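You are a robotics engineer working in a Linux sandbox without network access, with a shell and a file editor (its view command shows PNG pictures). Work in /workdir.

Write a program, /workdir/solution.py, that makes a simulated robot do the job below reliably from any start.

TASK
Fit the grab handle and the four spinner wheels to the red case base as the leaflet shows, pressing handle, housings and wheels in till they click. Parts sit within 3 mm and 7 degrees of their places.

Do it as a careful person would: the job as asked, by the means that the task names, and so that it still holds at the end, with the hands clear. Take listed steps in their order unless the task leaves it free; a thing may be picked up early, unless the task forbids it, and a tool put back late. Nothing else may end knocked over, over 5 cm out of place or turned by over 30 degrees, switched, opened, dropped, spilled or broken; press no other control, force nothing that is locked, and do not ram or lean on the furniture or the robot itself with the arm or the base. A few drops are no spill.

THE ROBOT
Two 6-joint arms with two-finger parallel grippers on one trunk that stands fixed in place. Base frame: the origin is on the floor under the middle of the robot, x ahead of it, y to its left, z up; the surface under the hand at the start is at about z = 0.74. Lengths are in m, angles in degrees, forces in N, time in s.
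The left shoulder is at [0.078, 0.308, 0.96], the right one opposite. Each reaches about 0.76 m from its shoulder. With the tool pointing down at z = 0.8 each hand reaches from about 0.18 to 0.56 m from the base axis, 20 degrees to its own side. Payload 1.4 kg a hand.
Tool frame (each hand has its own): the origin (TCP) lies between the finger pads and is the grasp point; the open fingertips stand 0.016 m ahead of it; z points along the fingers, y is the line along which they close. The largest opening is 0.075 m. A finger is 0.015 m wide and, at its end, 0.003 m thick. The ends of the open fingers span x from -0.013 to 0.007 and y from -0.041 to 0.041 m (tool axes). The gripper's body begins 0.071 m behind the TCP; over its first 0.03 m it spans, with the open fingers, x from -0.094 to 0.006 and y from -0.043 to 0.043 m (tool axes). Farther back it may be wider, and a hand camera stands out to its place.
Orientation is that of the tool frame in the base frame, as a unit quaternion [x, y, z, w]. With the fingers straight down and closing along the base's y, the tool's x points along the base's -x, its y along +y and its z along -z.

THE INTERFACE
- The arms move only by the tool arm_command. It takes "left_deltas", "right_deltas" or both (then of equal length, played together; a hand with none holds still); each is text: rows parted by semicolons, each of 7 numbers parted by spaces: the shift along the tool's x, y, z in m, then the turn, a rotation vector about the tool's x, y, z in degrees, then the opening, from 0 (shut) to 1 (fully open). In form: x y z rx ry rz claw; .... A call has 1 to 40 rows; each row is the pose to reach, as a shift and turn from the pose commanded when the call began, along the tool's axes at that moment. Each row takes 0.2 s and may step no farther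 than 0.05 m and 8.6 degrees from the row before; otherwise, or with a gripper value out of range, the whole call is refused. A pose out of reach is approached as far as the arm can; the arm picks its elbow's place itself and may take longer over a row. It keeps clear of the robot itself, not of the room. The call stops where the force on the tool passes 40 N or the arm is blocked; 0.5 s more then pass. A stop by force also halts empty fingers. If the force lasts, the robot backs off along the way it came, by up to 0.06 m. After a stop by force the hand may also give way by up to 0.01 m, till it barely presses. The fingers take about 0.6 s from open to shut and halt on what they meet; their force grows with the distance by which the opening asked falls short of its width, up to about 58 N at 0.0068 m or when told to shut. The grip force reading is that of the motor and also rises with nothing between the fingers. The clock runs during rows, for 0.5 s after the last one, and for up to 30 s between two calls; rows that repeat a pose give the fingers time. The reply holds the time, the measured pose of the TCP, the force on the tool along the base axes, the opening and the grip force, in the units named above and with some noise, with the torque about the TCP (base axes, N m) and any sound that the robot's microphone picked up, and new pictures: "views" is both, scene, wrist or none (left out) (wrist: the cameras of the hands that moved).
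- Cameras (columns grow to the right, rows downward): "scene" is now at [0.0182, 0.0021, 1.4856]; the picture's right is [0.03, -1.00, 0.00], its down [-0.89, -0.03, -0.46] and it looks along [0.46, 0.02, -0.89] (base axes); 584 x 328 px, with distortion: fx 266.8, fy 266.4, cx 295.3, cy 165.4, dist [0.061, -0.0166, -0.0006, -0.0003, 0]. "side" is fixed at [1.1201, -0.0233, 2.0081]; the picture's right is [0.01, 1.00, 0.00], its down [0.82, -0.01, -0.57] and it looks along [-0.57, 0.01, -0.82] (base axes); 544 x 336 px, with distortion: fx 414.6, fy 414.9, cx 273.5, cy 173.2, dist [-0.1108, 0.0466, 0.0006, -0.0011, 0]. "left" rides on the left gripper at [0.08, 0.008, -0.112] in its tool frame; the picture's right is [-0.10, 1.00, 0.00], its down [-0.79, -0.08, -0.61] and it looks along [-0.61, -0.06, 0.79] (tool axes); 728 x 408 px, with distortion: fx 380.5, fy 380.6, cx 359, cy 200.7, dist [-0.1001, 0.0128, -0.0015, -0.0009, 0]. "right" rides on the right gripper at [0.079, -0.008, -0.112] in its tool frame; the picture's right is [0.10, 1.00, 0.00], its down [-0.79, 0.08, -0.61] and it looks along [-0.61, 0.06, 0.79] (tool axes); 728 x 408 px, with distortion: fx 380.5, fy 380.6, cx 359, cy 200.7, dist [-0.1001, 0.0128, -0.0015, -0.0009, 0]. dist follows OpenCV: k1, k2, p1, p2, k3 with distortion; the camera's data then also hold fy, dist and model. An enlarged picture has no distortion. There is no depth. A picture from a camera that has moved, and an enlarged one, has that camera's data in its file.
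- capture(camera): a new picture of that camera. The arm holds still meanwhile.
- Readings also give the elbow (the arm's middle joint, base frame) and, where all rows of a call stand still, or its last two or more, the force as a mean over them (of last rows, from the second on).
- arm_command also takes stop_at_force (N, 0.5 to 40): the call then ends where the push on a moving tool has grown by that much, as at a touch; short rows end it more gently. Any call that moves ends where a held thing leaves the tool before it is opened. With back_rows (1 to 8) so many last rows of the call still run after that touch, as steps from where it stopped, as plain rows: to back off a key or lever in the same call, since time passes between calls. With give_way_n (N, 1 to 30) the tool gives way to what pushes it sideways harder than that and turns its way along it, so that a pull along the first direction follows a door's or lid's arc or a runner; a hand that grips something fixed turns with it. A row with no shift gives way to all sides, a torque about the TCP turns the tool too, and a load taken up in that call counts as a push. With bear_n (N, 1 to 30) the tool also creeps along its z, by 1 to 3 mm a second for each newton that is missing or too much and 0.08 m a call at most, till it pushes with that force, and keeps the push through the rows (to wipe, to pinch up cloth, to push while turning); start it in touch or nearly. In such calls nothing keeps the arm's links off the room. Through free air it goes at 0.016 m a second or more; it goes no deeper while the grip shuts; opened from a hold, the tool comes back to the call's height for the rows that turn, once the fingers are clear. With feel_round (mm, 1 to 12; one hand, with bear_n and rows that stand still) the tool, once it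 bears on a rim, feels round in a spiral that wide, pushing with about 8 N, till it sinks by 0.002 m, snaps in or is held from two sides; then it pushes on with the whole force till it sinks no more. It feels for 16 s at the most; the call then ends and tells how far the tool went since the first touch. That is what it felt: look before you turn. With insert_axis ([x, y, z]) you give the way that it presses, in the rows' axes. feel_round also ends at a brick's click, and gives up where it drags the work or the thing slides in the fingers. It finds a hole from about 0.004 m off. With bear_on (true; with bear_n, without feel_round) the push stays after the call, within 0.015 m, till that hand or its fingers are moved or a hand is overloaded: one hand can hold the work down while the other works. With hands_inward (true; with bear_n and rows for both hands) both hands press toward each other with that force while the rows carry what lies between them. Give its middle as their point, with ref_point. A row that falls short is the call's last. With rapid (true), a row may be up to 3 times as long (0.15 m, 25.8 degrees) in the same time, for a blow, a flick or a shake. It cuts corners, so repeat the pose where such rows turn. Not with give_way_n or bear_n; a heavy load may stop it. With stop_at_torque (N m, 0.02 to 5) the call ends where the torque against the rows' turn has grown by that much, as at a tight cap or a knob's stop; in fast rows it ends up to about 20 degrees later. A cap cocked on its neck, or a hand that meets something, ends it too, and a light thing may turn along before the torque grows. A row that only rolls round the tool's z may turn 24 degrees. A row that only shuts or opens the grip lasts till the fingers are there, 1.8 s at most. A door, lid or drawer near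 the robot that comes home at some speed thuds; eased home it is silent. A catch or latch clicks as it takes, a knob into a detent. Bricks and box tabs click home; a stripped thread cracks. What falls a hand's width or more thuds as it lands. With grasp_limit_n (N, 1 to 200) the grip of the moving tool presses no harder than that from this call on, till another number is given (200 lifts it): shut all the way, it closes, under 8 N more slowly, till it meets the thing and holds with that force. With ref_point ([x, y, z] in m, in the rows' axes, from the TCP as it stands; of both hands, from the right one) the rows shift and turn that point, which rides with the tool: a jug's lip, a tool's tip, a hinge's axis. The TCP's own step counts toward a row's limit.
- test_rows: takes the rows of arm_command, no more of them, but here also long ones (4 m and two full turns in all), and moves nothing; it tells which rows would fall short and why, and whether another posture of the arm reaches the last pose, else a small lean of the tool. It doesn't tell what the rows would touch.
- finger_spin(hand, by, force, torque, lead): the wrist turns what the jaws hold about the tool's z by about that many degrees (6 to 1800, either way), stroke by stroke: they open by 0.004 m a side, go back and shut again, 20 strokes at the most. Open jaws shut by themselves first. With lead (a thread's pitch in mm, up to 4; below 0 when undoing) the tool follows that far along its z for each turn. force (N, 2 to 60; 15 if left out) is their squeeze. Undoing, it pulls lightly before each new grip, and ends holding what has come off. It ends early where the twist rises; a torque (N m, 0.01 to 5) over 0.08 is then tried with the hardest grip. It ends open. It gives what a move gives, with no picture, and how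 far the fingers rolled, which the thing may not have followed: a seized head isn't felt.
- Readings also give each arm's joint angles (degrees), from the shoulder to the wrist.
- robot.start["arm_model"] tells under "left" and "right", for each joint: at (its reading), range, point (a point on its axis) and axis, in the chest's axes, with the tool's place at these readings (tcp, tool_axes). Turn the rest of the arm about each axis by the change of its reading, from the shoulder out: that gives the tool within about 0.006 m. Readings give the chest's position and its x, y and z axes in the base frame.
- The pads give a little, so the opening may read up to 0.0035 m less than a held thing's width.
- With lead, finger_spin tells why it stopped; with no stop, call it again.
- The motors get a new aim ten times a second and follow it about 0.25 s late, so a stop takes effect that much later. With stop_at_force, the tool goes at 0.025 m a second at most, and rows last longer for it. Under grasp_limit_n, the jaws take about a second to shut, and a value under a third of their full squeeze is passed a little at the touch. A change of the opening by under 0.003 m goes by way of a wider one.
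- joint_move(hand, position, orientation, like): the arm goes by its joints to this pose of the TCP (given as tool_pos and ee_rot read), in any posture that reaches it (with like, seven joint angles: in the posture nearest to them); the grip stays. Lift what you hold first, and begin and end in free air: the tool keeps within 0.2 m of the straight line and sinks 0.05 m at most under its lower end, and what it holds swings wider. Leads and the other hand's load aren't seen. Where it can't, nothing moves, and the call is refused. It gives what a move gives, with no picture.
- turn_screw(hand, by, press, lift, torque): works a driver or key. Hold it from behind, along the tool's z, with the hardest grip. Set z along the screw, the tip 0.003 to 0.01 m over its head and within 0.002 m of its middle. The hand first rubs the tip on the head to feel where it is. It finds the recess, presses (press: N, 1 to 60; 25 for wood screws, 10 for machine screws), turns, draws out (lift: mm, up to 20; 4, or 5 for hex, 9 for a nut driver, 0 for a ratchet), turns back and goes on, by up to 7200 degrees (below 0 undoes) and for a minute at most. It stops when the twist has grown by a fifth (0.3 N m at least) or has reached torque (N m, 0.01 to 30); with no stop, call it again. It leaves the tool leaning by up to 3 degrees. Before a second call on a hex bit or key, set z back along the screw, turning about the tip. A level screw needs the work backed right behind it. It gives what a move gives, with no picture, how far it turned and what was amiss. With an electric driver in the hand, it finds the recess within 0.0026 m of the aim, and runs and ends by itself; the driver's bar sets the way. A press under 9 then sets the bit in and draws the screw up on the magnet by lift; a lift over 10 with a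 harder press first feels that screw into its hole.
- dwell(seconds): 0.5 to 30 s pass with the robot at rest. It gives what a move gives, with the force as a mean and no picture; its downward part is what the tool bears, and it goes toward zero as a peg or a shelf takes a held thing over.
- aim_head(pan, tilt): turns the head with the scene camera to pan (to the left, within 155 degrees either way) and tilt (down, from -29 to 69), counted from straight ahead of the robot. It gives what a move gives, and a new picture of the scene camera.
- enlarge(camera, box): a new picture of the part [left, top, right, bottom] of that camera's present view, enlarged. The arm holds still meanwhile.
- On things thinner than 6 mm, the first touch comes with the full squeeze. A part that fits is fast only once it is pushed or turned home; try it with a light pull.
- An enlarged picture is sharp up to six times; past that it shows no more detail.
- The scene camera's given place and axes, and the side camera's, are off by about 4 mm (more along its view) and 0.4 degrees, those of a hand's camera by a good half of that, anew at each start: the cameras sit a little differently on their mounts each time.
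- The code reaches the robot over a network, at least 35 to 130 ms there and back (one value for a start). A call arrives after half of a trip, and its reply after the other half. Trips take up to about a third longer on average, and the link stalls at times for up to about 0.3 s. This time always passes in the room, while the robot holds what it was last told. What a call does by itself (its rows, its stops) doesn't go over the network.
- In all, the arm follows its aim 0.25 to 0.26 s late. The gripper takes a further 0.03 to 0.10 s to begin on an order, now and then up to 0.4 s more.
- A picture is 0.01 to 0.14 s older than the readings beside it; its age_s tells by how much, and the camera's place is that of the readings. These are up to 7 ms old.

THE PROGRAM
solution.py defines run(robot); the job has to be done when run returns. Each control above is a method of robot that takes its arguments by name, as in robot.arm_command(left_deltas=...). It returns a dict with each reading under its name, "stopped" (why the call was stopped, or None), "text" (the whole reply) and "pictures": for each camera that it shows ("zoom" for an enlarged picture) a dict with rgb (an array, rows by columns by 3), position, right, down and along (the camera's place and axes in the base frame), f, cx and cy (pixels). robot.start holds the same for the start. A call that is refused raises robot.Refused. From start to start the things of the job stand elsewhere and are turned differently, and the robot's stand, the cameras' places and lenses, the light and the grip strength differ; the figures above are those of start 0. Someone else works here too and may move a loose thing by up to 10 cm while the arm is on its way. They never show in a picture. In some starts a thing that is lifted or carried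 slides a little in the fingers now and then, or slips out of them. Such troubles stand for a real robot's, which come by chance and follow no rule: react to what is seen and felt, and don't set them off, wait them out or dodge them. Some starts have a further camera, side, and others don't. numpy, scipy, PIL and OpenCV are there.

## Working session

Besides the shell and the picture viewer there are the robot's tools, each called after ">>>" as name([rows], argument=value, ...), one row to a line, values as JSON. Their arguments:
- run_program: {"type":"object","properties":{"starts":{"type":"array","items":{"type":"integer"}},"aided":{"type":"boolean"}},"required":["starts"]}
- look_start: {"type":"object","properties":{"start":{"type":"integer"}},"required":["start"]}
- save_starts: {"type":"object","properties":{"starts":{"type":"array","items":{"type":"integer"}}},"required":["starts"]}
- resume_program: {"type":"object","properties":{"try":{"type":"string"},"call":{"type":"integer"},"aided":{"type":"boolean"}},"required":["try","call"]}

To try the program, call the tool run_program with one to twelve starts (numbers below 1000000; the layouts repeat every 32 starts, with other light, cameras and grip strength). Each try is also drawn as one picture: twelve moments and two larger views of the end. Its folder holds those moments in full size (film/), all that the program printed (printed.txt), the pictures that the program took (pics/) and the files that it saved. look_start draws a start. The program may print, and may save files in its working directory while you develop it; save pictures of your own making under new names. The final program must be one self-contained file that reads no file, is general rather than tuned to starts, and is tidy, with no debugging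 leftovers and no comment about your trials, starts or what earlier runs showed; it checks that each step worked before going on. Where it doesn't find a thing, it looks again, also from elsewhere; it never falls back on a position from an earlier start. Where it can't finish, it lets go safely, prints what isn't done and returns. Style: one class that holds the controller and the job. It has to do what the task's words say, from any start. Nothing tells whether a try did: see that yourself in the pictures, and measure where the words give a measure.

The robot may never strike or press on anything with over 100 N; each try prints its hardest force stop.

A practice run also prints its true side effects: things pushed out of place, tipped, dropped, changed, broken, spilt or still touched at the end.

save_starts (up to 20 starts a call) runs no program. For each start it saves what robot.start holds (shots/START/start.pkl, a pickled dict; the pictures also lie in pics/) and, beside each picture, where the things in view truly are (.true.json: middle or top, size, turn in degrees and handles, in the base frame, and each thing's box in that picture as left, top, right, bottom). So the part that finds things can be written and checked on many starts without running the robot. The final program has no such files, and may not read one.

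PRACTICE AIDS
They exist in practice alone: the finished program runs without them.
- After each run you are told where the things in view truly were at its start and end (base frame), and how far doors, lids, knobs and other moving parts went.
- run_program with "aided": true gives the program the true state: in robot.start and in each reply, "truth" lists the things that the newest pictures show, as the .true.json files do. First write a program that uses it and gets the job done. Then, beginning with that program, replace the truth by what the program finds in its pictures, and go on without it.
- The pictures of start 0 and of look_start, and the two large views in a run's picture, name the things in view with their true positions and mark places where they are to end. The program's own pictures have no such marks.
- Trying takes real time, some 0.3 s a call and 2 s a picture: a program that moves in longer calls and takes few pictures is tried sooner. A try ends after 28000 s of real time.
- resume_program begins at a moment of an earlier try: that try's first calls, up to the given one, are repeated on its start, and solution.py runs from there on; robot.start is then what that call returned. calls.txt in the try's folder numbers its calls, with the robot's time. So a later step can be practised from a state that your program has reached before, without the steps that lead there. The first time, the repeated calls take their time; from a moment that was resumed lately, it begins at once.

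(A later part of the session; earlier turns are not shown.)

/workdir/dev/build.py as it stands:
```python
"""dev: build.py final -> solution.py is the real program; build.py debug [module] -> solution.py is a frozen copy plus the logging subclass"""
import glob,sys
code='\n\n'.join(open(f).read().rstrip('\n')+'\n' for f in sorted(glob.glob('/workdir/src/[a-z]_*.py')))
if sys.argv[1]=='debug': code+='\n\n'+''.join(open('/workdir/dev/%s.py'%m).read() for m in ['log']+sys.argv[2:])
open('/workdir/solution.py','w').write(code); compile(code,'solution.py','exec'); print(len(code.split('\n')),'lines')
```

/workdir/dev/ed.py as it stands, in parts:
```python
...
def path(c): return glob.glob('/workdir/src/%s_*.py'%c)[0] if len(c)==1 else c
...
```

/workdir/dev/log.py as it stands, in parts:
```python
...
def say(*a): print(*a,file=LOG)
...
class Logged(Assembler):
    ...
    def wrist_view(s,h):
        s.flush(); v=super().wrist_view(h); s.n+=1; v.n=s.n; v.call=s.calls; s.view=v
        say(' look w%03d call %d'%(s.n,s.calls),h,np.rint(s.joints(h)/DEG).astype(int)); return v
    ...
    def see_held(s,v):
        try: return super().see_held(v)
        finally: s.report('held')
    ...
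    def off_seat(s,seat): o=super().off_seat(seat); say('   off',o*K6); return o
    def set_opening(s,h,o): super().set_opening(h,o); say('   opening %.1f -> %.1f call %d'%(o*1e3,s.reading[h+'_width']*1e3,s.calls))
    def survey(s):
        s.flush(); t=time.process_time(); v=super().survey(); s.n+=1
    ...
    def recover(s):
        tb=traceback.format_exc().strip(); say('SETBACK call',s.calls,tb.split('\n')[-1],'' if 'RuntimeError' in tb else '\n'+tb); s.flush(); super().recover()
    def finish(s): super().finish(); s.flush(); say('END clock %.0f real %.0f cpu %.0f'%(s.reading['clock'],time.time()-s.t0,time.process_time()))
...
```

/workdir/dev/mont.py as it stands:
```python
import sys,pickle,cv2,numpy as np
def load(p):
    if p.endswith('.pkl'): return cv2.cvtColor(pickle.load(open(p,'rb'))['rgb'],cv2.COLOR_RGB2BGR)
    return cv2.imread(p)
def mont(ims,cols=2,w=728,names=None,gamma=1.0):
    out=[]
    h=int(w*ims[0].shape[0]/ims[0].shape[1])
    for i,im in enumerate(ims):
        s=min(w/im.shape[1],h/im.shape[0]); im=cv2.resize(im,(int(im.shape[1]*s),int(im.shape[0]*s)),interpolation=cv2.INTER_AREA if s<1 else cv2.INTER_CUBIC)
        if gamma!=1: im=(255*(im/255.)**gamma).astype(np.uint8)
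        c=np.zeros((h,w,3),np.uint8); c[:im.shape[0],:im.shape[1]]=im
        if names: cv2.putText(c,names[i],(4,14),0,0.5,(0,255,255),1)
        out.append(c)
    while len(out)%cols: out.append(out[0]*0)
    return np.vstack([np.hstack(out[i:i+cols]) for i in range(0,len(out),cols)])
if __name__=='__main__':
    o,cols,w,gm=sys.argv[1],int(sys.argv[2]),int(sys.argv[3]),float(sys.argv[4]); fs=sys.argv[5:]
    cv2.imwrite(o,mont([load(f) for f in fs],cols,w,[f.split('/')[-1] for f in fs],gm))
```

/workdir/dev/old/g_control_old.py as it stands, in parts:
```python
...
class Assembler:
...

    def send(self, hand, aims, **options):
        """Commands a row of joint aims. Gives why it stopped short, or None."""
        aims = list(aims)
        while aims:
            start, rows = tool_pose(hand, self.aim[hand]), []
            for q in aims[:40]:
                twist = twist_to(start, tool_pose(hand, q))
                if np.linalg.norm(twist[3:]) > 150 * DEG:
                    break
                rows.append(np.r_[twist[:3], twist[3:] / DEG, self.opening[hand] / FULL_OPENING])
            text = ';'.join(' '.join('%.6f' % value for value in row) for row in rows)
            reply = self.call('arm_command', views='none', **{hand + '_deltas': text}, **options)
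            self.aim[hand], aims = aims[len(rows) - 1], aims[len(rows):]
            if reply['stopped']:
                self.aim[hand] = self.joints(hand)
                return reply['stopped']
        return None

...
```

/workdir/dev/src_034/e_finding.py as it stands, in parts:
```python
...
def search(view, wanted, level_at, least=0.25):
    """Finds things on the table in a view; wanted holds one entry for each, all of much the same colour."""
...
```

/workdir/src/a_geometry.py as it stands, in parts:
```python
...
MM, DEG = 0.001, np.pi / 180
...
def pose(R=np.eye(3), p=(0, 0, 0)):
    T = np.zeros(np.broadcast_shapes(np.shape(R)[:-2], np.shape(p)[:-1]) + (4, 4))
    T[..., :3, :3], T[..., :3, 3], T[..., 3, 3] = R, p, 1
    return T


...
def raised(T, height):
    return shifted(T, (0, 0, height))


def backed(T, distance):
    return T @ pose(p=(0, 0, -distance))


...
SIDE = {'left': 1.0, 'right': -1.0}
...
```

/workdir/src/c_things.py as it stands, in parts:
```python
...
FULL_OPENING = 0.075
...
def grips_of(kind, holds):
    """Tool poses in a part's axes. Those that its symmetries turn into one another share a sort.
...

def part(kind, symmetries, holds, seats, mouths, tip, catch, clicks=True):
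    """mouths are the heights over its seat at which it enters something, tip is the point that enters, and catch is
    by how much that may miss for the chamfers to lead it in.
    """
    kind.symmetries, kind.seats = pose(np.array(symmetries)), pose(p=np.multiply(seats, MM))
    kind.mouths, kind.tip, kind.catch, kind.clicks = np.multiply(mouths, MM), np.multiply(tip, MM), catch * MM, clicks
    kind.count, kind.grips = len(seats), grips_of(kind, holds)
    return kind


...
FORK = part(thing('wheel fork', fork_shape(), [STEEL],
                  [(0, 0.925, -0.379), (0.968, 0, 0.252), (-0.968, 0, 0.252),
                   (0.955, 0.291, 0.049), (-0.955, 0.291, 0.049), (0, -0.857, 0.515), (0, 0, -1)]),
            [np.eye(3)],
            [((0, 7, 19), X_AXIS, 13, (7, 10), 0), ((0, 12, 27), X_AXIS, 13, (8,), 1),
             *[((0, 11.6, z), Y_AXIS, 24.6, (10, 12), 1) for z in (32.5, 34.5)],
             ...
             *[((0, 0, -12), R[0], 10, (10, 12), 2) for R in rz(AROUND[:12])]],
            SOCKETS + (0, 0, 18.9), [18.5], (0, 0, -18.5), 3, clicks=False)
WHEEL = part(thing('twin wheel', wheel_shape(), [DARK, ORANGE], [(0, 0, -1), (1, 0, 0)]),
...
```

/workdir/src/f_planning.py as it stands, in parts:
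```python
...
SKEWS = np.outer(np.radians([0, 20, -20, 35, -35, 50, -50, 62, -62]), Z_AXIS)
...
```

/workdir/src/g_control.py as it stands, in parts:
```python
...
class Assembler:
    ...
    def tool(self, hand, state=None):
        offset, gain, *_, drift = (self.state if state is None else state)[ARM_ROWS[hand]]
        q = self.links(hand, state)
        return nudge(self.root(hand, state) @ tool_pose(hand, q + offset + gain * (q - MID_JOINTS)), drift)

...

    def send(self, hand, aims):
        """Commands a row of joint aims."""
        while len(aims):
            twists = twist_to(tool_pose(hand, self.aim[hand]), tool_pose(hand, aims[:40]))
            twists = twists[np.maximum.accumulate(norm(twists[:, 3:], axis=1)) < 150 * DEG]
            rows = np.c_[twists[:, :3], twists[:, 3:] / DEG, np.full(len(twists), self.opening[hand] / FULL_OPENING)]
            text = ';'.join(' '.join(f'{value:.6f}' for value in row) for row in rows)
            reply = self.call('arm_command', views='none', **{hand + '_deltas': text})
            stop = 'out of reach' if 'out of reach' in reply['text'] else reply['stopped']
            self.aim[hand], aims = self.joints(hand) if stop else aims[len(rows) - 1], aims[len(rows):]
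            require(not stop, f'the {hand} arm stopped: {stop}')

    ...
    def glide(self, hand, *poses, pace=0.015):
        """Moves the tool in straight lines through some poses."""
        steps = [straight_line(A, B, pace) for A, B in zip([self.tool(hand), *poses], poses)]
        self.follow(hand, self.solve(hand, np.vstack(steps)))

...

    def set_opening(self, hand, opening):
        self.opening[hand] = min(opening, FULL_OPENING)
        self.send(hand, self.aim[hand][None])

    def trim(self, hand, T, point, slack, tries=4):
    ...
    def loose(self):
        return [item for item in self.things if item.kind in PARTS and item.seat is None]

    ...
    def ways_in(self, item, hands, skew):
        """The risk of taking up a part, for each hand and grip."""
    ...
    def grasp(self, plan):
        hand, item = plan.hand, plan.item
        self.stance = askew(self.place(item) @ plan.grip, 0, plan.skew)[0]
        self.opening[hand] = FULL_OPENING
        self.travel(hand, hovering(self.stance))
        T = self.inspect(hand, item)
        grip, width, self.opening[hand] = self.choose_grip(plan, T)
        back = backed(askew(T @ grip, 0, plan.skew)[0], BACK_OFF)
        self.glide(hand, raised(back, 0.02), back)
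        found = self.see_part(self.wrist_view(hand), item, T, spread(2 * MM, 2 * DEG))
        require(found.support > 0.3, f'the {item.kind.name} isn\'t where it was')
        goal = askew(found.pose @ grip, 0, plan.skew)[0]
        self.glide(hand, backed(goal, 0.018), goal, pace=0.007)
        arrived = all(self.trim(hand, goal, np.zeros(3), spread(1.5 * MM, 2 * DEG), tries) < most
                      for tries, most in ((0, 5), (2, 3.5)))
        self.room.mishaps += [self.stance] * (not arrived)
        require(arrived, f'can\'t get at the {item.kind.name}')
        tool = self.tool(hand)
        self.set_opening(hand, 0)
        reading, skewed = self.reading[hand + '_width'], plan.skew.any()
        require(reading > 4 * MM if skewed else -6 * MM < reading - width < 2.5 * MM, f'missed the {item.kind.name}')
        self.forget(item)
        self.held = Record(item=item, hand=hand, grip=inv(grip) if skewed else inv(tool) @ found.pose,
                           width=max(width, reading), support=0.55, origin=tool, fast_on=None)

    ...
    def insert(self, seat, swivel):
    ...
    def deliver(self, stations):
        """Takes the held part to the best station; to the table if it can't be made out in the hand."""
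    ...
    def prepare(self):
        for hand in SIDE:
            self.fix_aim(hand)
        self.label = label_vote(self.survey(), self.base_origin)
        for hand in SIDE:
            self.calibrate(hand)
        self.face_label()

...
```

```bash
cd /workdir; dmesg 2>/dev/null | tail -5; for s in 1 2 4; do ls -la --time-style=full-iso runs/039_start$s | grep -v jpg | head -12; cat runs/039_start$s/printed.txt; done; grep -n -B3 -A14 "HEARD thud, thud" runs/039_start5/log.txt | cut -c1-200; grep -n -B16 "HEARD thud, thud" runs/039_start5/log.txt | cut -c1-200
```

```text
total 1780
drwxr-xr-x   4 agent agent   4096 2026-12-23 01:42:40.559256424 +0000 .
drwxr-xr-x 148 agent agent   4096 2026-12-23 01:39:08.631265941 +0000 ..
drwxr-xr-x   2 agent agent  12288 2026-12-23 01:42:52.051255907 +0000 .link
-rw-r--r--   1 agent agent   4823 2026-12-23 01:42:48.799256054 +0000 log.txt
drwxr-xr-x   2 agent agent   4096 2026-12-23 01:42:30.724291036 +0000 pics
-rw-r--r--   1 agent agent    115 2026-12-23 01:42:45.683256193 +0000 printed.txt
-rw-r--r--   1 agent agent 117026 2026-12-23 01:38:25.639020524 +0000 solution.py
-rw-r--r--   1 agent agent  10650 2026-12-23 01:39:05.715266072 +0000 state0011.pk
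-rw-r--r--   1 agent agent  43883 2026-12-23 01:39:58.456883511 +0000 state0035.pk
-rw-r--r--   1 agent agent  43987 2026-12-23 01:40:48.523261455 +0000 state0064.pk
-rw-r--r--   1 agent agent  44208 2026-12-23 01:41:25.439259797 +0000 state0090.pk
Setback: test drop
Setback: test drop
Setback: can't get at the grab handle
Setback: no free way for the right arm
total 1796
drwxr-xr-x   4 agent agent   4096 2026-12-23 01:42:45.091256220 +0000 .
drwxr-xr-x 148 agent agent   4096 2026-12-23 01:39:08.631265941 +0000 ..
drwxr-xr-x   2 agent agent   4096 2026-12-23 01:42:54.115255815 +0000 .link
-rw-r--r--   1 agent agent   4571 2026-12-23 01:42:50.875255960 +0000 log.txt
drwxr-xr-x   2 agent agent   4096 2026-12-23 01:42:45.812360970 +0000 pics
-rw-r--r--   1 agent agent     38 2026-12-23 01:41:34.659259383 +0000 printed.txt
-rw-r--r--   1 agent agent 117026 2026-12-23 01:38:44.128204324 +0000 solution.py
-rw-r--r--   1 agent agent  11668 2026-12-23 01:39:52.514088734 +0000 state0011.pk
-rw-r--r--   1 agent agent  44177 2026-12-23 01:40:37.369786752 +0000 state0033.pk
-rw-r--r--   1 agent agent  44515 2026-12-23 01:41:15.923260224 +0000 state0057.pk
-rw-r--r--   1 agent agent  44532 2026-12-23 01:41:46.759258840 +0000 state0081.pk
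Setback: test drop
Setback: test drop
total 1044
drwxr-xr-x   4 agent agent   4096 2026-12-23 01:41:55.652255623 +0000 .
drwxr-xr-x 148 agent agent   4096 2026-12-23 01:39:08.631265941 +0000 ..
drwxr-xr-x   2 agent agent   4096 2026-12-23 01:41:48.831258747 +0000 .link
-rw-r--r--   1 agent agent   2342 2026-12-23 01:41:55.471258448 +0000 log.txt
drwxr-xr-x   2 agent agent   4096 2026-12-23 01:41:48.812621109 +0000 pics
-rw-r--r--   1 agent agent    134 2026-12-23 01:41:41.067259095 +0000 printed.txt
-rw-r--r--   1 agent agent 117026 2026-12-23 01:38:21.417448748 +0000 solution.py
-rw-r--r--   1 agent agent  10475 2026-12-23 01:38:40.141303478 +0000 state0011.pk
-rw-r--r--   1 agent agent  43982 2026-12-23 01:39:26.139265155 +0000 state0033.pk
-rw-r--r--   1 agent agent  44100 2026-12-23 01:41:55.663258440 +0000 state0055.pk
-rw-r--r--   1 agent agent   2532 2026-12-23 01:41:45.867258880 +0000 trace.txt
Setback: the left arm stopped: stopped in row 1 (left hand): the held thing left the tool; the commanded pose is now the measured one
533- look w129 call 562 right [69 50 82  1 -5  9]
534-   held 0.39 n162 [ 2.   0.6 -0.9  3.6  1.3  2.3] | 0.56 n148 [-0.1  0.3 -0.2  0.4  0.  -0.2]
535-STATION (0.294 -0.181 0.812) seat final onward 0.0 tilt 60 call 562
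536:   HEARD thud, thud, thud, thud call 563
537-   STOPPED stopped in row 10 (right hand): the held thing left the tool; the commanded pose is now the measured one call 563
538-SETBACK call 563 RuntimeError: the right arm stopped: stopped in row 10 (right hand): the held thing left the tool; the commanded pose is now the measured one 
539-   opening 8.0 -> 8.2 call 565
540-SURVEY s130 call 575 clock 1088 real 2412 cpu 280 (+2.2) missing ['wheel fork'] ba0.55 le0.78 st0.66 st0.65 wh0.46 wh0.47 wh0.45 wh0.43
541- look w131 call 577 left [ 9 45 65 43 -3 12]
542-   ANEW wheel fork []
543- look w132 call 581 right [ 82 -19 130  57  -9  43]
544-   ANEW wheel fork []
545- look w133 call 585 left [-19  19 105  31  -9  23]
546-   ANEW wheel fork []
547- look w134 call 587 left [-45  -6 131  55  16 -80]
548-   ANEW wheel fork []
549-SURVEY s135 call 595 clock 1148 real 2488 cpu 288 (+2.5) missing ['wheel fork'] ba0.54 le0.78 st0.67 st0.64 wh0.46 wh0.48 wh0.45 wh0.43
550-SETBACK call 595 RuntimeError: no wheel fork is in sight and within reach 
520-   held 0.41 n280 [-0.4 -0.3 -0.   0.   0.3 -0.1]
521-   trim 0.4 in 1
522-   opening 26.0 -> 25.5 call 543
523-SURVEY s126 call 552 clock 1046 real 2361 cpu 276 (+1.7) missing [] ba0.54 le0.78 st0.67 st0.64 wh0.46 wh0.47 wh0.44 wh0.44 fo0.46
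524-PLAN skew 0 wheel fork right (0.306 0.269 0.755) up 103 risk 6.8 tilt 43 cpu 0.4
525- look w127 call 554 right [69 46 87  3 -3  8]
526-   part 0.52 n219 [ 2.4  6.6 -5.5 -0.5 -3.7  1.1]
527-   grip w24.6 open 38.6 tilt 46 [12.3 11.6 39.9]
528- look w128 call 556 right [70 50 90 -8 -6  9]
529-   part 0.52 n220 [-0.2  0.9 -0.6 -0.1 -0.2 -0.2]
530-   trim 1.0 in 0
531-   trim 0.8 in 1
532-   opening 0.0 -> 20.9 call 559
533- look w129 call 562 right [69 50 82  1 -5  9]
534-   held 0.39 n162 [ 2.   0.6 -0.9  3.6  1.3  2.3] | 0.56 n148 [-0.1  0.3 -0.2  0.4  0.  -0.2]
535-STATION (0.294 -0.181 0.812) seat final onward 0.0 tilt 60 call 562
536:   HEARD thud, thud, thud, thud call 563
```

```bash
cd /workdir; grep -n "TESTDROP" runs/039_start{6,20}/log.txt; grep -n -B16 -A6 "SETBACK call 636" runs/039_start6/log.txt | cut -c1-200; ls runs/039_start20/s*.jpg | head -12
```

```text
runs/039_start6/log.txt:36:TESTDROP grab handle at (0.532 0.057 0.847) row 5 of 8
runs/039_start6/log.txt:52:TESTDROP grab handle at (0.480 -0.193 0.828) row 13 of 24
runs/039_start6/log.txt:127:TESTDROP swivel housing at (0.540 0.126 0.877) row 5 of 11
runs/039_start6/log.txt:180:TESTDROP swivel housing at (0.532 0.219 0.840) row 2 of 15
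runs/039_start6/log.txt:419:TESTDROP wheel fork at (0.480 0.180 0.905) row 17 of 22
runs/039_start6/log.txt:490:TESTDROP wheel fork at (0.428 0.254 0.833) row 3 of 8
runs/039_start20/log.txt:74:TESTDROP grab handle at (0.379 -0.037 0.845) row 10 of 15
541-   off [-0.3 -0.3 -1.4 -0.1  0.1 -0.2]
542-   opening 31.6 -> 30.9 call 618
543- look w129 call 620 right [  4  66  48  57  60 101]
544-   base 0.60 n633 tool corr [-0.3 -0.2  0.9 -0.1  0.1 -0.3]
545-   part 0.59 n170 [ 0.1  0.5 -0.1  0.3 -0.4  0.3]
546-CHECKED wheel fork done swivel 0.3 [1 1 1 1 1]
547-SURVEY s130 call 628 clock 1198 real 2740 cpu 322 (+1.8) missing [] ba0.51 le0.77 st0.67 st0.57 wh0.47 wh0.42 wh0.45 fo0.42 wh0.43
548-PLAN skew 0 wheel fork left (0.719 0.302 0.753) up 64 risk 25.1 tilt 46 cpu 58.4
549- look w131 call 630 left [  7  61  62  14 -14 -46]
550-   part 0.49 n192 [ 2.2 -4.3 -4.3 -1.2 -0.6 -1.3]
551-   grip w29.2 open 35.2 tilt 47 [ -4.4 -16.4   5.5]
552- look w132 call 632 left [  7  64  65   9 -15 -47]
553-   part 0.47 n173 [-0.8 -0.4  1.5  0.1 -0.2  0.6]
554-   trim 1.5 in 0
555-   trim 0.6 in 2
556-   opening 0.0 -> 0.0 call 636
557:SETBACK call 636 RuntimeError: missed the wheel fork 
558-   opening 8.0 -> 8.2 call 638
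559-   opening 38.9 -> 39.2 call 642
560-SURVEY s133 call 654 clock 1266 real 2911 cpu 384 (+2.9) missing [] ba0.51 le0.77 st0.67 st0.59 wh0.47 wh0.45 wh0.42 wh0.43 fo0.46
561-SURVEY s134 call 660 clock 1266 real 3040 cpu 448 (+1.3) missing [] ba0.51 le0.77 st0.67 st0.58 wh0.49 wh0.47 fo0.45 wh0.44 wh0.43
562-SETBACK call 660 RuntimeError: no wheel fork is in sight and within reach 
563-SURVEY s135 call 666 clock 1266 real 3152 cpu 515 (+1.3) missing [] ba0.51 le0.77 st0.66 st0.58 wh0.47 wh0.45 fo0.45 wh0.43 wh0.43
runs/039_start20/s001.jpg
runs/039_start20/s008.jpg
runs/039_start20/s011.jpg
runs/039_start20/s016.jpg
runs/039_start20/s019.jpg
runs/039_start20/s021.jpg
runs/039_start20/s025.jpg
runs/039_start20/s029.jpg
runs/039_start20/s030.jpg
runs/039_start20/s034.jpg
runs/039_start20/s035.jpg
runs/039_start20/s039.jpg
```

```bash
cd /workdir; cat > dev/gripstats.py <<'X'
import glob,re,sys,collections
rows=[]
for d in sorted(glob.glob('/workdir/runs/0[234]*_start*')):
    if int(d.split('/')[-1][:3])<int(sys.argv[1]): continue
    try: L=open(d+'/log.txt').read()
    except OSError: continue
    for blk in L.split('SURVEY')[1:]:
        m=re.search(r'PLAN( RESCUE)? skew (\S+) \w+ (\w+) (\w+) \((\S+) (\S+) \S+\) up (\d+) risk (\S+) tilt (\d+)',blk)
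        g=re.search(r'grip w(\S+) open (\S+) tilt (\d+) \[(.*)\]',blk); o=re.search(r'opening 0.0 -> (\S+) call (\d+)',blk)
        if not(m and g and o): continue
        sb=re.search(r'SETBACK call (\d+) \S+ (.*)',blk); out='ok'
        if sb and 'test drop' not in sb[2]: out='left' if 'left the tool' in sb[2] else 'missed' if 'missed' in sb[2] else 'slid' if 'slid' in sb[2] else sb[2][:30]
        rows.append((m[3],float(g[1]),m[2] not in('0','99'),out,float(o[1]),d[-11:],o[2],int(m[7]),int(g[3]),g[4],'thud' in blk))
by=collections.defaultdict(list)
for r in rows: by[r[:3]].append(r)
for k in sorted(by):
    v=by[k]; w=sorted(r[4] for r in v if r[3]=='ok')
    print(k,len(v),dict(collections.Counter(r[3] for r in v)),'ok widths',w and (w[0],w[len(w)//10],w[len(w)//2],w[-1]))
for r in rows:
    if r[0]=='fork' and r[3] in('left','missed','slid'): print(r)
X
python3 dev/gripstats.py 26
```

```text
('fork', 10.0, False) 70 {'ok': 69, "can't get down to the table ": 1} ok widths (8.3, 8.4, 8.6, 9.1)
('fork', 13.0, False) 355 {'ok': 347, 'left': 2, 'slid': 3, "the wheel fork didn't go in ": 1, 'the left arm stopped: stopped ': 2} ok widths (11.8, 12.0, 12.2, 12.7)
('fork', 13.0, True) 1 {'ok': 1} ok widths (12.5, 12.5, 12.5, 12.5)
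('fork', 24.6, False) 99 {'ok': 92, 'left': 3, 'no free way for the right arm ': 2, "the base isn't where it was ": 1, 'the left arm stopped: out of r': 1} ok widths (19.9, 20.2, 20.7, 23.3)
('fork', 24.6, True) 4 {'ok': 2, 'missed': 2} ok widths (25.3, 25.3, 25.5, 25.5)
('fork', 29.2, False) 54 {'ok': 51, 'left': 2, 'missed': 1} ok widths (27.0, 28.1, 28.3, 28.7)
('fork', 29.2, True) 3 {'ok': 3} ok widths (25.6, 25.6, 25.6, 27.3)
('handle', 12.0, False) 18 {'ok': 17, 'no free way for the right arm ': 1} ok widths (10.8, 10.9, 11.0, 11.4)
('handle', 17.8, False) 3 {'ok': 3} ok widths (16.9, 16.9, 17.1, 17.5)
('handle', 17.8, True) 5 {'ok': 5} ok widths (17.0, 17.0, 17.2, 25.9)
('handle', 22.0, False) 81 {'ok': 79, "the grab handle didn't click ": 1, "can't find the base ": 1} ok widths (20.7, 20.8, 21.1, 21.6)
('handle', 22.0, True) 3 {'ok': 3} ok widths (21.0, 21.0, 21.2, 21.9)
('housing', 54.0, False) 295 {'ok': 285, 'slid': 4, 'left': 2, "the swivel housing didn't clic": 1, "can't find the base ": 1, "can't make out the swivel hous": 1, "the base isn't where it was ": 1} ok widths (52.5, 52.8, 53.0, 53.5)
('wheel', 12.1, False) 8 {'ok': 8} ok widths (10.9, 10.9, 11.2, 11.4)
('wheel', 38.6, False) 200 {'ok': 195, 'the right arm stopped: out of ': 2, 'slid': 2, 'the twin wheel is held up on i': 1} ok widths (37.1, 37.4, 37.6, 38.0)
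('wheel', 50.0, False) 76 {'ok': 72, "can't make out the twin wheel ": 1, 'the right arm stopped: stopped': 1, "the base isn't where it was ": 1, 'left': 1} ok widths (48.4, 48.6, 48.9, 49.2)
('fork', 24.6, False, 'left', 20.7, '026_start21', '438', 107, 45, '12.1 11.6 40. ', False)
('fork', 13.0, False, 'left', 12.1, '027_start34', '363', 69, 40, '-0.   2.  27.7', True)
('fork', 24.6, False, 'left', 20.7, '027_start34', '545', 0, 28, ' 6.  11.6 44.9', False)
('fork', 13.0, False, 'slid', 12.3, '027_start53', '380', 67, 38, ' 0.   8.  33.9', False)
('fork', 13.0, False, 'slid', 12.5, '029_start38', '296', 66, 24, ' 0.   2.1 23.9', False)
('fork', 29.2, False, 'left', 28.1, '032_start80', '41', 60, 36, ' -5.8 -13.2   3.8', False)
('fork', 13.0, False, 'slid', 12.1, '032_start80', '439', 70, 22, ' 0.  0. 19.', True)
('fork', 13.0, False, 'left', 12.5, '036_start15', '371', 68, 9, ' 0.   0.9 22.5', False)
('fork', 24.6, True, 'missed', 0.2, '036_start50', '437', 105, 44, '10.7 11.6 40.4', False)
('fork', 24.6, True, 'missed', 0.0, '036_start50', '496', 104, 43, '10.4 11.6 40.5', False)
('fork', 29.2, False, 'left', 28.0, '/039_start4', '39', 67, 39, ' -2.9 -10.7  -0.5', False)
('fork', 24.6, False, 'left', 20.9, '/039_start5', '559', 103, 46, '12.3 11.6 39.9', True)
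('fork', 29.2, False, 'missed', 0.0, '/039_start6', '636', 64, 47, ' -4.4 -16.4   5.5', False)
```

```bash
cd /workdir/runs; python3 ../dev/mont.py /tmp/m.png 3 520 1 039_start5/w127.jpg 039_start5/w128.jpg 039_start5/w129.jpg 039_start6/w131.jpg 039_start6/w132.jpg 039_start20/s025.jpg; grep -n SURVEY 039_start20/log.txt | cut -c1-100 | head -8
```

```text
1:SURVEY s001 call 11 clock 9 real 42 cpu 10 (+9.2) missing [] ba0.52 le0.78 st0.64 st0.62 ho0.65 ho
17:SURVEY s008 call 33 clock 53 real 90 cpu 15 (+1.3) missing [] ba0.52 le0.78 st0.65 st0.65 ho0.65 
28:SURVEY s011 call 51 clock 96 real 198 cpu 40 (+1.6) missing [] ba0.52 le0.78 st0.65 st0.62 ho0.66
45:SURVEY s016 call 76 clock 141 real 1050 cpu 121 (+2.1) missing [] ba0.52 le0.78 st0.65 st0.65 ho0
55:SURVEY s019 call 93 clock 184 real 1108 cpu 136 (+1.9) missing [] ba0.52 le0.78 st0.65 st0.62 ho0
61:SURVEY s021 call 112 clock 236 real 1179 cpu 152 (+2.2) missing [] ba0.52 le0.78 st0.65 st0.65 ho
77:SURVEY s025 call 135 clock 271 real 1227 cpu 157 (+2.3) missing ['grab handle'] ba0.53 le0.78 st0
84:SURVEY s029 call 153 clock 320 real 1295 cpu 166 (+2.8) missing ['grab handle'] ba0.53 le0.78 st0
```

View /tmp/m.png

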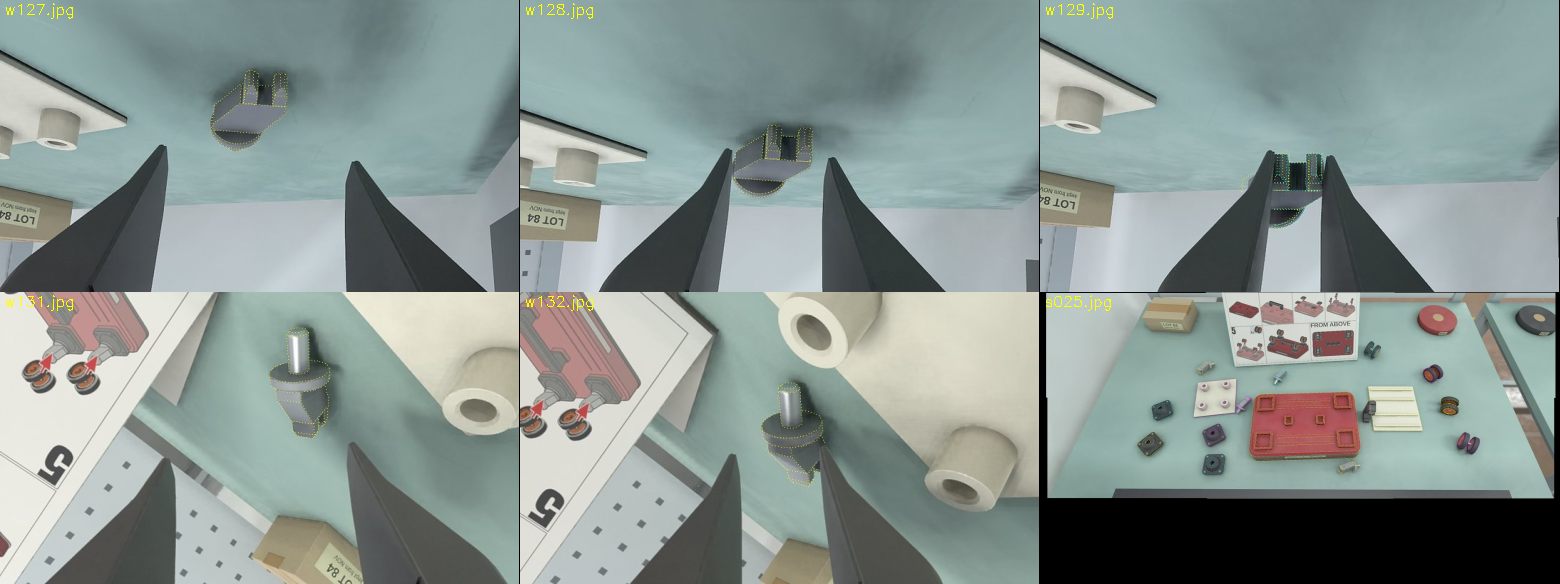

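```bash
cd /workdir; cat >> dev/gripstats.py <<'X'
import numpy as np
for w,mids in((29.2,[(0,0,2.5)]),(24.6,[(0,11.6,32.5),(0,11.6,34.5)]),(10.0,[(0,0,-12)])):
    out=[]
    for r in rows:
        if r[0]=='fork' and r[1]==w and not r[2]:
            p=np.array(r[9].split(),float); out.append((round(np.mean([np.linalg.norm(p-m) for m in mids]),1),r[7],r[8],r[4],'' if r[3]=='ok' else r[3][:6].upper()))
    print(w,' '.join('%.1f/u%d/t%d/%.1f%s'%o for o in sorted(out)[-45:]))
print([r for r in rows if r[0]!='fork' and r[3]=='left'])
X
python3 dev/gripstats.py 26 | tail -4; sed -n 17,34p runs/039_start4/log.txt | cut -c1-170; cd runs; python3 - <<'X'
import cv2
im=cv2.imread('039_start20/s025.jpg'); h,w=im.shape[:2]; print(h,w)
cv2.imwrite('/tmp/c.jpg',cv2.resize(im[int(.25*h):int(.58*h),int(.5*w):int(.83*w)],None,fx=2,fy=2))
X
python3 ../dev/mont.py /tmp/m.png 3 520 1 039_start4/w009.jpg 039_start4/w010.jpg /tmp/c.jpg 032_start80/w009.jpg 032_start80/w010.jpg 032_start80/w011.jpg
```

```text
29.2 11.5/u65/t40/28.5 11.5/u66/t15/28.3 11.5/u66/t15/28.3 11.5/u66/t39/28.3 11.5/u66/t41/28.2 11.5/u67/t19/28.4 11.5/u67/t25/28.2 11.5/u67/t26/27.8 11.5/u67/t26/28.4 11.5/u67/t39/28.0LEFT 11.5/u67/t41/28.6 11.5/u68/t17/28.2 11.5/u68/t27/28.3 11.5/u68/t37/28.5 11.5/u68/t40/28.5 11.5/u68/t54/28.2 11.5/u69/t6/28.2 11.5/u69/t16/28.3 11.5/u69/t16/28.5 11.5/u69/t19/28.3 11.5/u69/t25/28.1 11.5/u69/t26/28.2 11.5/u69/t26/28.2 11.5/u70/t17/28.3 11.5/u70/t25/28.2 11.5/u70/t25/28.3 11.5/u72/t16/28.2 11.5/u72/t18/28.3 11.5/u78/t20/27.9 11.5/u78/t20/28.7 12.8/u68/t29/28.4 12.9/u68/t29/28.2 12.9/u69/t28/28.0 12.9/u69/t29/28.4 13.1/u66/t29/28.4 13.3/u64/t29/28.2 13.3/u67/t29/28.1 14.3/u59/t36/28.4 14.5/u60/t36/28.1LEFT 14.5/u63/t36/28.5 14.7/u67/t47/28.2 14.7/u69/t47/28.2 15.1/u69/t48/28.0 16.1/u60/t43/27.0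 17.2/u64/t47/0.0MISSED
24.6 13.7/u104/t45/20.6 13.7/u104/t45/20.9 13.7/u104/t46/20.7 13.7/u106/t45/21.4 13.8/u101/t45/21.0 13.8/u102/t46/21.0 13.8/u103/t45/20.2 13.8/u103/t45/20.3 13.8/u103/t45/20.4 13.8/u104/t45/20.6 13.8/u104/t45/21.5 13.8/u104/t46/20.8 13.8/u106/t46/20.8 13.8/u107/t45/20.7LEFT 13.9/u101/t46/21.3 13.9/u102/t45/20.6 13.9/u102/t45/20.7 13.9/u102/t46/20.8 13.9/u102/t46/21.0NO FRE 13.9/u102/t46/22.2 13.9/u103/t45/20.1 13.9/u103/t45/20.6 13.9/u103/t45/20.6 13.9/u103/t45/20.8 13.9/u103/t45/20.8 13.9/u103/t45/20.9 13.9/u103/t45/20.9 13.9/u103/t45/20.9 13.9/u103/t45/21.1 13.9/u103/t45/21.1 13.9/u103/t45/21.1 13.9/u103/t45/21.1 13.9/u103/t45/21.1 13.9/u103/t46/20.8 13.9/u103/t46/20.9LEFT 13.9/u104/t44/20.5 13.9/u104/t45/21.0 13.9/u105/t45/21.0 13.9/u105/t45/21.0 13.9/u105/t46/20.7 13.9/u105/t47/20.1 13.9/u106/t45/21.1 13.9/u106/t46/20.9 13.9/u109/t46/21.1 14.0/u104/t45/21.1
10.0 10.0/u105/t2/8.6 10.0/u105/t3/8.4 10.0/u105/t14/8.4 10.0/u105/t14/8.8 10.0/u105/t16/8.5 10.0/u105/t33/8.8 10.0/u105/t34/8.6 10.0/u105/t34/8.6 10.0/u105/t41/8.5 10.0/u105/t46/8.7 10.0/u106/t21/8.8 10.0/u107/t15/8.9 10.0/u109/t15/8.5 10.0/u110/t1/8.5 10.0/u111/t32/9.1 10.0/u119/t45/8.7 10.0/u120/t36/8.4 10.0/u122/t22/8.3 10.0/u122/t33/8.6 10.0/u125/t53/8.4 10.3/u93/t46/9.0 12.0/u70/t20/8.7 12.0/u100/t60/8.9 12.0/u102/t28/8.7 12.0/u102/t60/8.6 12.0/u104/t21/8.6 12.0/u104/t60/8.9 12.0/u104/t61/8.5 12.0/u104/t62/8.5 12.0/u104/t62/8.6 12.0/u104/t62/8.9 12.0/u104/t62/8.9 12.0/u104/t62/8.9 12.0/u105/t21/8.7 12.0/u105/t61/8.5 12.0/u105/t61/8.6 12.0/u105/t61/8.7 12.0/u105/t61/8.8 12.0/u105/t62/8.5 12.0/u107/t61/8.9 12.0/u111/t60/8.4 12.0/u115/t44/8.4 12.0/u116/t22/8.4 12.3/u68/t27/8.4CAN'T  13.0/u69/t29/8.8
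[('housing', 54.0, False, 'left', 53.1, '026_start16', '219', 0, 45, ' 0.  -5.7  9.7', False), ('wheel', 50.0, False, 'left', 48.7, '029_start38', '581', 1, 45, '9.  0.  4.2', False), ('housing', 54.0, False, 'left', 53.0, '/033_start3', '123', 1, 31, '-4.   0.  10.9', False)]
SURVEY s008 call 33 clock 53 real 63 cpu 16 (+1.2) missing [] ba0.53 le0.77 st0.65 st0.59 ho0.65 ho0.60 ho0.61 ho0.61 wh0.51 ha0.48 wh0.45 wh0.42 wh0.41 fo0.45 fo0.39 fo0
PLAN RESCUE skew 0 wheel fork left (0.617 0.122 0.753) up 67 risk 4.3 tilt 41 cpu 23.9
 look w009 call 35 left [-12  51  76  15 -17   2]
   part 0.43 n178 [ 5.8  1.3  2.1 -1.7 -0.3  0.8]
   grip w29.2 open 43.2 tilt 39 [ -2.9 -10.7  -0.5]
 look w010 call 37 left [-12  55  75  13 -15   1]
   part 0.43 n180 [ 0.3  0.8 -1.9 -0.1 -0.1 -1.1]
   trim 0.8 in 0
   trim 0.8 in 0
   opening 0.0 -> 28.0 call 39
 look w011 call 42 left [-13  57  66  21 -16   0]
   held 0.15 n86 [-0.7  1.7  3.9  0.1 -1.4  0.6] | 0.36 n45 [-0.  -0.1  0.6  1.3 -1.3  0.3] | 0.19 n88 [ 0.1  0.5  0.6  2.  -0.3 -0.4] | 0.29 n67 [-0.1 -0.2 -0.1 -0.4  0.
STATION (0.598 0.169 0.757) table relay onward 50.0 tilt 39 call 42
   STOPPED stopped in row 1 (left hand): the held thing left the tool; the commanded pose is now the measured one call 43
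SETBACK call 43 RuntimeError: the left arm stopped: stopped in row 1 (left hand): the held thing left the tool; the commanded pose is now the measured one 
   opening 8.3 -> 8.0 call 45
SURVEY s012 call 55 clock 107 real 213 cpu 46 (+1.8) missing [] ba0.54 le0.78 st0.65 st0.62 ho0.65 ho0.60 ho0.60 ho0.60 wh0.50 ha0.48 wh0.46 wh0.42 wh0.39 fo0.43 fo0.39 f
646 1615
```

View /tmp/m.png

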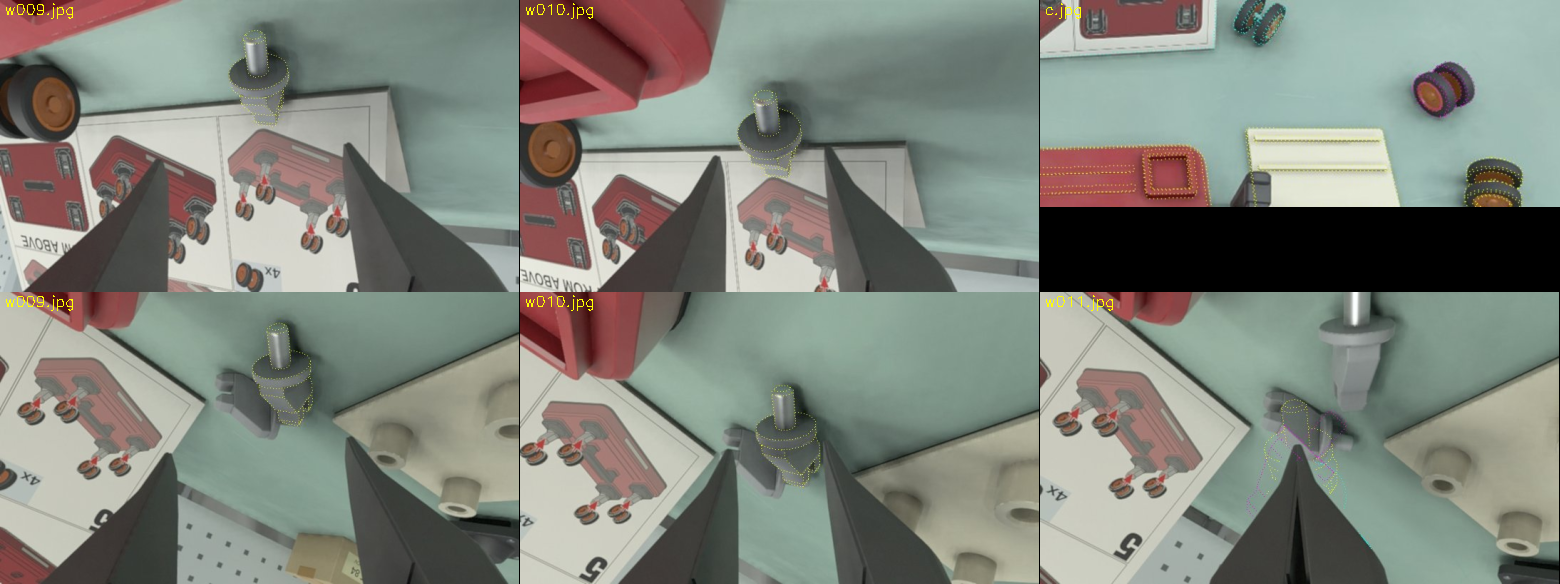

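```bash
cd /workdir; cat > /tmp/e.py <<'X'
import sys; sys.path.insert(0,'/workdir/dev'); from ed import *
sub('g','''    def send(self, hand, aims):
        """Commands a row of joint aims."""''','''    def send(self, hand, aims, **options):
        """Commands a row of joint aims."""''')
sub('g',"""views='none', **{hand + '_deltas': text})""","""views='none', **{hand + '_deltas': text}, **options)""")
sub('g','''    def set_opening(self, hand, opening):
        self.opening[hand] = min(opening, FULL_OPENING)
        self.send(hand, self.aim[hand][None])
''','''    def set_opening(self, hand, opening, **options):
        self.opening[hand] = min(opening, FULL_OPENING)
        self.send(hand, self.aim[hand][None], **options)
''')
sub('g','''        self.set_opening(hand, 0)
''','''        self.set_opening(hand, 0, grasp_limit_n=item.kind.squeeze)
''')
sub('c','''def part(kind, symmetries, holds, seats, mouths, tip, catch, clicks=True):
    """mouths are the heights over its seat at which it enters something, tip is the point that enters, and catch is
    by how much that may miss for the chamfers to lead it in.
    """''','''def part(kind, symmetries, holds, seats, mouths, tip, catch, clicks=True, squeeze=200):
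    """mouths are the heights over its seat at which it enters something, tip is the point that enters, and catch is
    by how much that may miss for the chamfers to lead it in. squeeze limits the grip on a part that could shoot out.
    """''')
sub('c','''    kind.count, kind.grips = len(seats), grips_of(kind, holds)''','''    kind.count, kind.grips, kind.squeeze = len(seats), grips_of(kind, holds), squeeze''')
sub('c','''(0, 0, -18.5), 3, clicks=False)''','''(0, 0, -18.5), 3, clicks=False, squeeze=15)''')
sub('/workdir/dev/log.py','''def set_opening(s,h,o): super().set_opening(h,o);''','''def set_opening(s,h,o,**k): super().set_opening(h,o,**k);''')
sub('/workdir/dev/log.py','''s.reading[h+'_width']*1e3,s.calls))
    def survey''','''s.reading[h+'_width']*1e3,s.calls),s.reading[h+'_grasp_force'])
    def survey''')
X
python3 /tmp/e.py; cat > dev/squeeze.py <<'X'
class Squeeze(Logged):
    def choose_grip(s,plan,T):
        g,w,o=super().choose_grip(plan,T); d=norm(g[:3,3]-s.mid); return backed(g,max(s.depth-d,0)),w,o
    def test(s):
        s.prepare(); rng=np.random.default_rng(int(time.time()*1e3)%2**31); grips=FORK.grips; last=None
        for k in range(14):
            s.survey()
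            if last is not None:
                old,at=last; new=[i for i in s.loose() if i.kind is FORK and min(norm(i.pose[:3,3]-p) for p in old)>0.01]
                say('RESULT   flew',['%.0f'%(1e3*norm(i.pose[:2,3]-at[:2])) for i in new] or 'unseen'); last=None
            FORK.squeeze=(200,15)[k%2]; best=None
            for w in rng.permutation([0.0292,0.0246]):
                for item in rng.permutation([i for i in s.loose() if i.kind is FORK]):
                    ahead=np.tile(np.where(abs(grips.widths-w)<1e-4,0,np.inf),(2,1)); r=s.ways_in(item,SIDE,SKEWS[0])+ahead
                    if r.min()<4 and not best:
                        h,g=np.unravel_index(r.argmin(),r.shape); best=Record(item=item,hand=list(SIDE)[h],grip=grips.poses[g],skew=SKEWS[0],ahead=ahead[h],w=w)
            if not best: break
            s.mid=np.array((0,0,2.5) if best.w>0.028 else (0,11.6,33.5))*MM; s.depth=(0.0155 if best.w>0.028 else 0.0165)+0.001*(k//2%3-1)
            old=[i.pose[:3,3].copy() for i in s.loose() if i.kind is FORK and i is not best.item]+[np.zeros(3)]; at=best.item.pose[:3,3].copy(); h=best.hand; stage='grasp'
            try:
                s.grasp(best); stage='lift'; T=raised(s.tool(h),0.04); s.glide(h,T,pace=0.008); stage='shake'
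                for _ in range(2): s.glide(h,raised(T,0.05),T,raised(T,0.05),T,pace=0.02)
                s.see_held(s.wrist_view(h)); stage='down'; say('RESULT w%.1f depth %.1f force %d held'%(best.w*1e3,s.depth*1e3,FORK.squeeze))
                s.held.support=0; s.deliver([])
            except s.troubles as e:
                say('RESULT w%.1f depth %.1f force %d LOST at %s: %s'%(best.w*1e3,s.depth*1e3,FORK.squeeze,stage,str(e)[:90])); last=(old,at)
                with suppress(*s.troubles): s.recover()
                if s.held:
                    with suppress(*s.troubles): s.held.support=0; s.deliver([])
        s.finish()
def run(robot): Squeeze(robot).test()
X
python3 dev/build.py debug squeeze
```

```text
2238 lines
```

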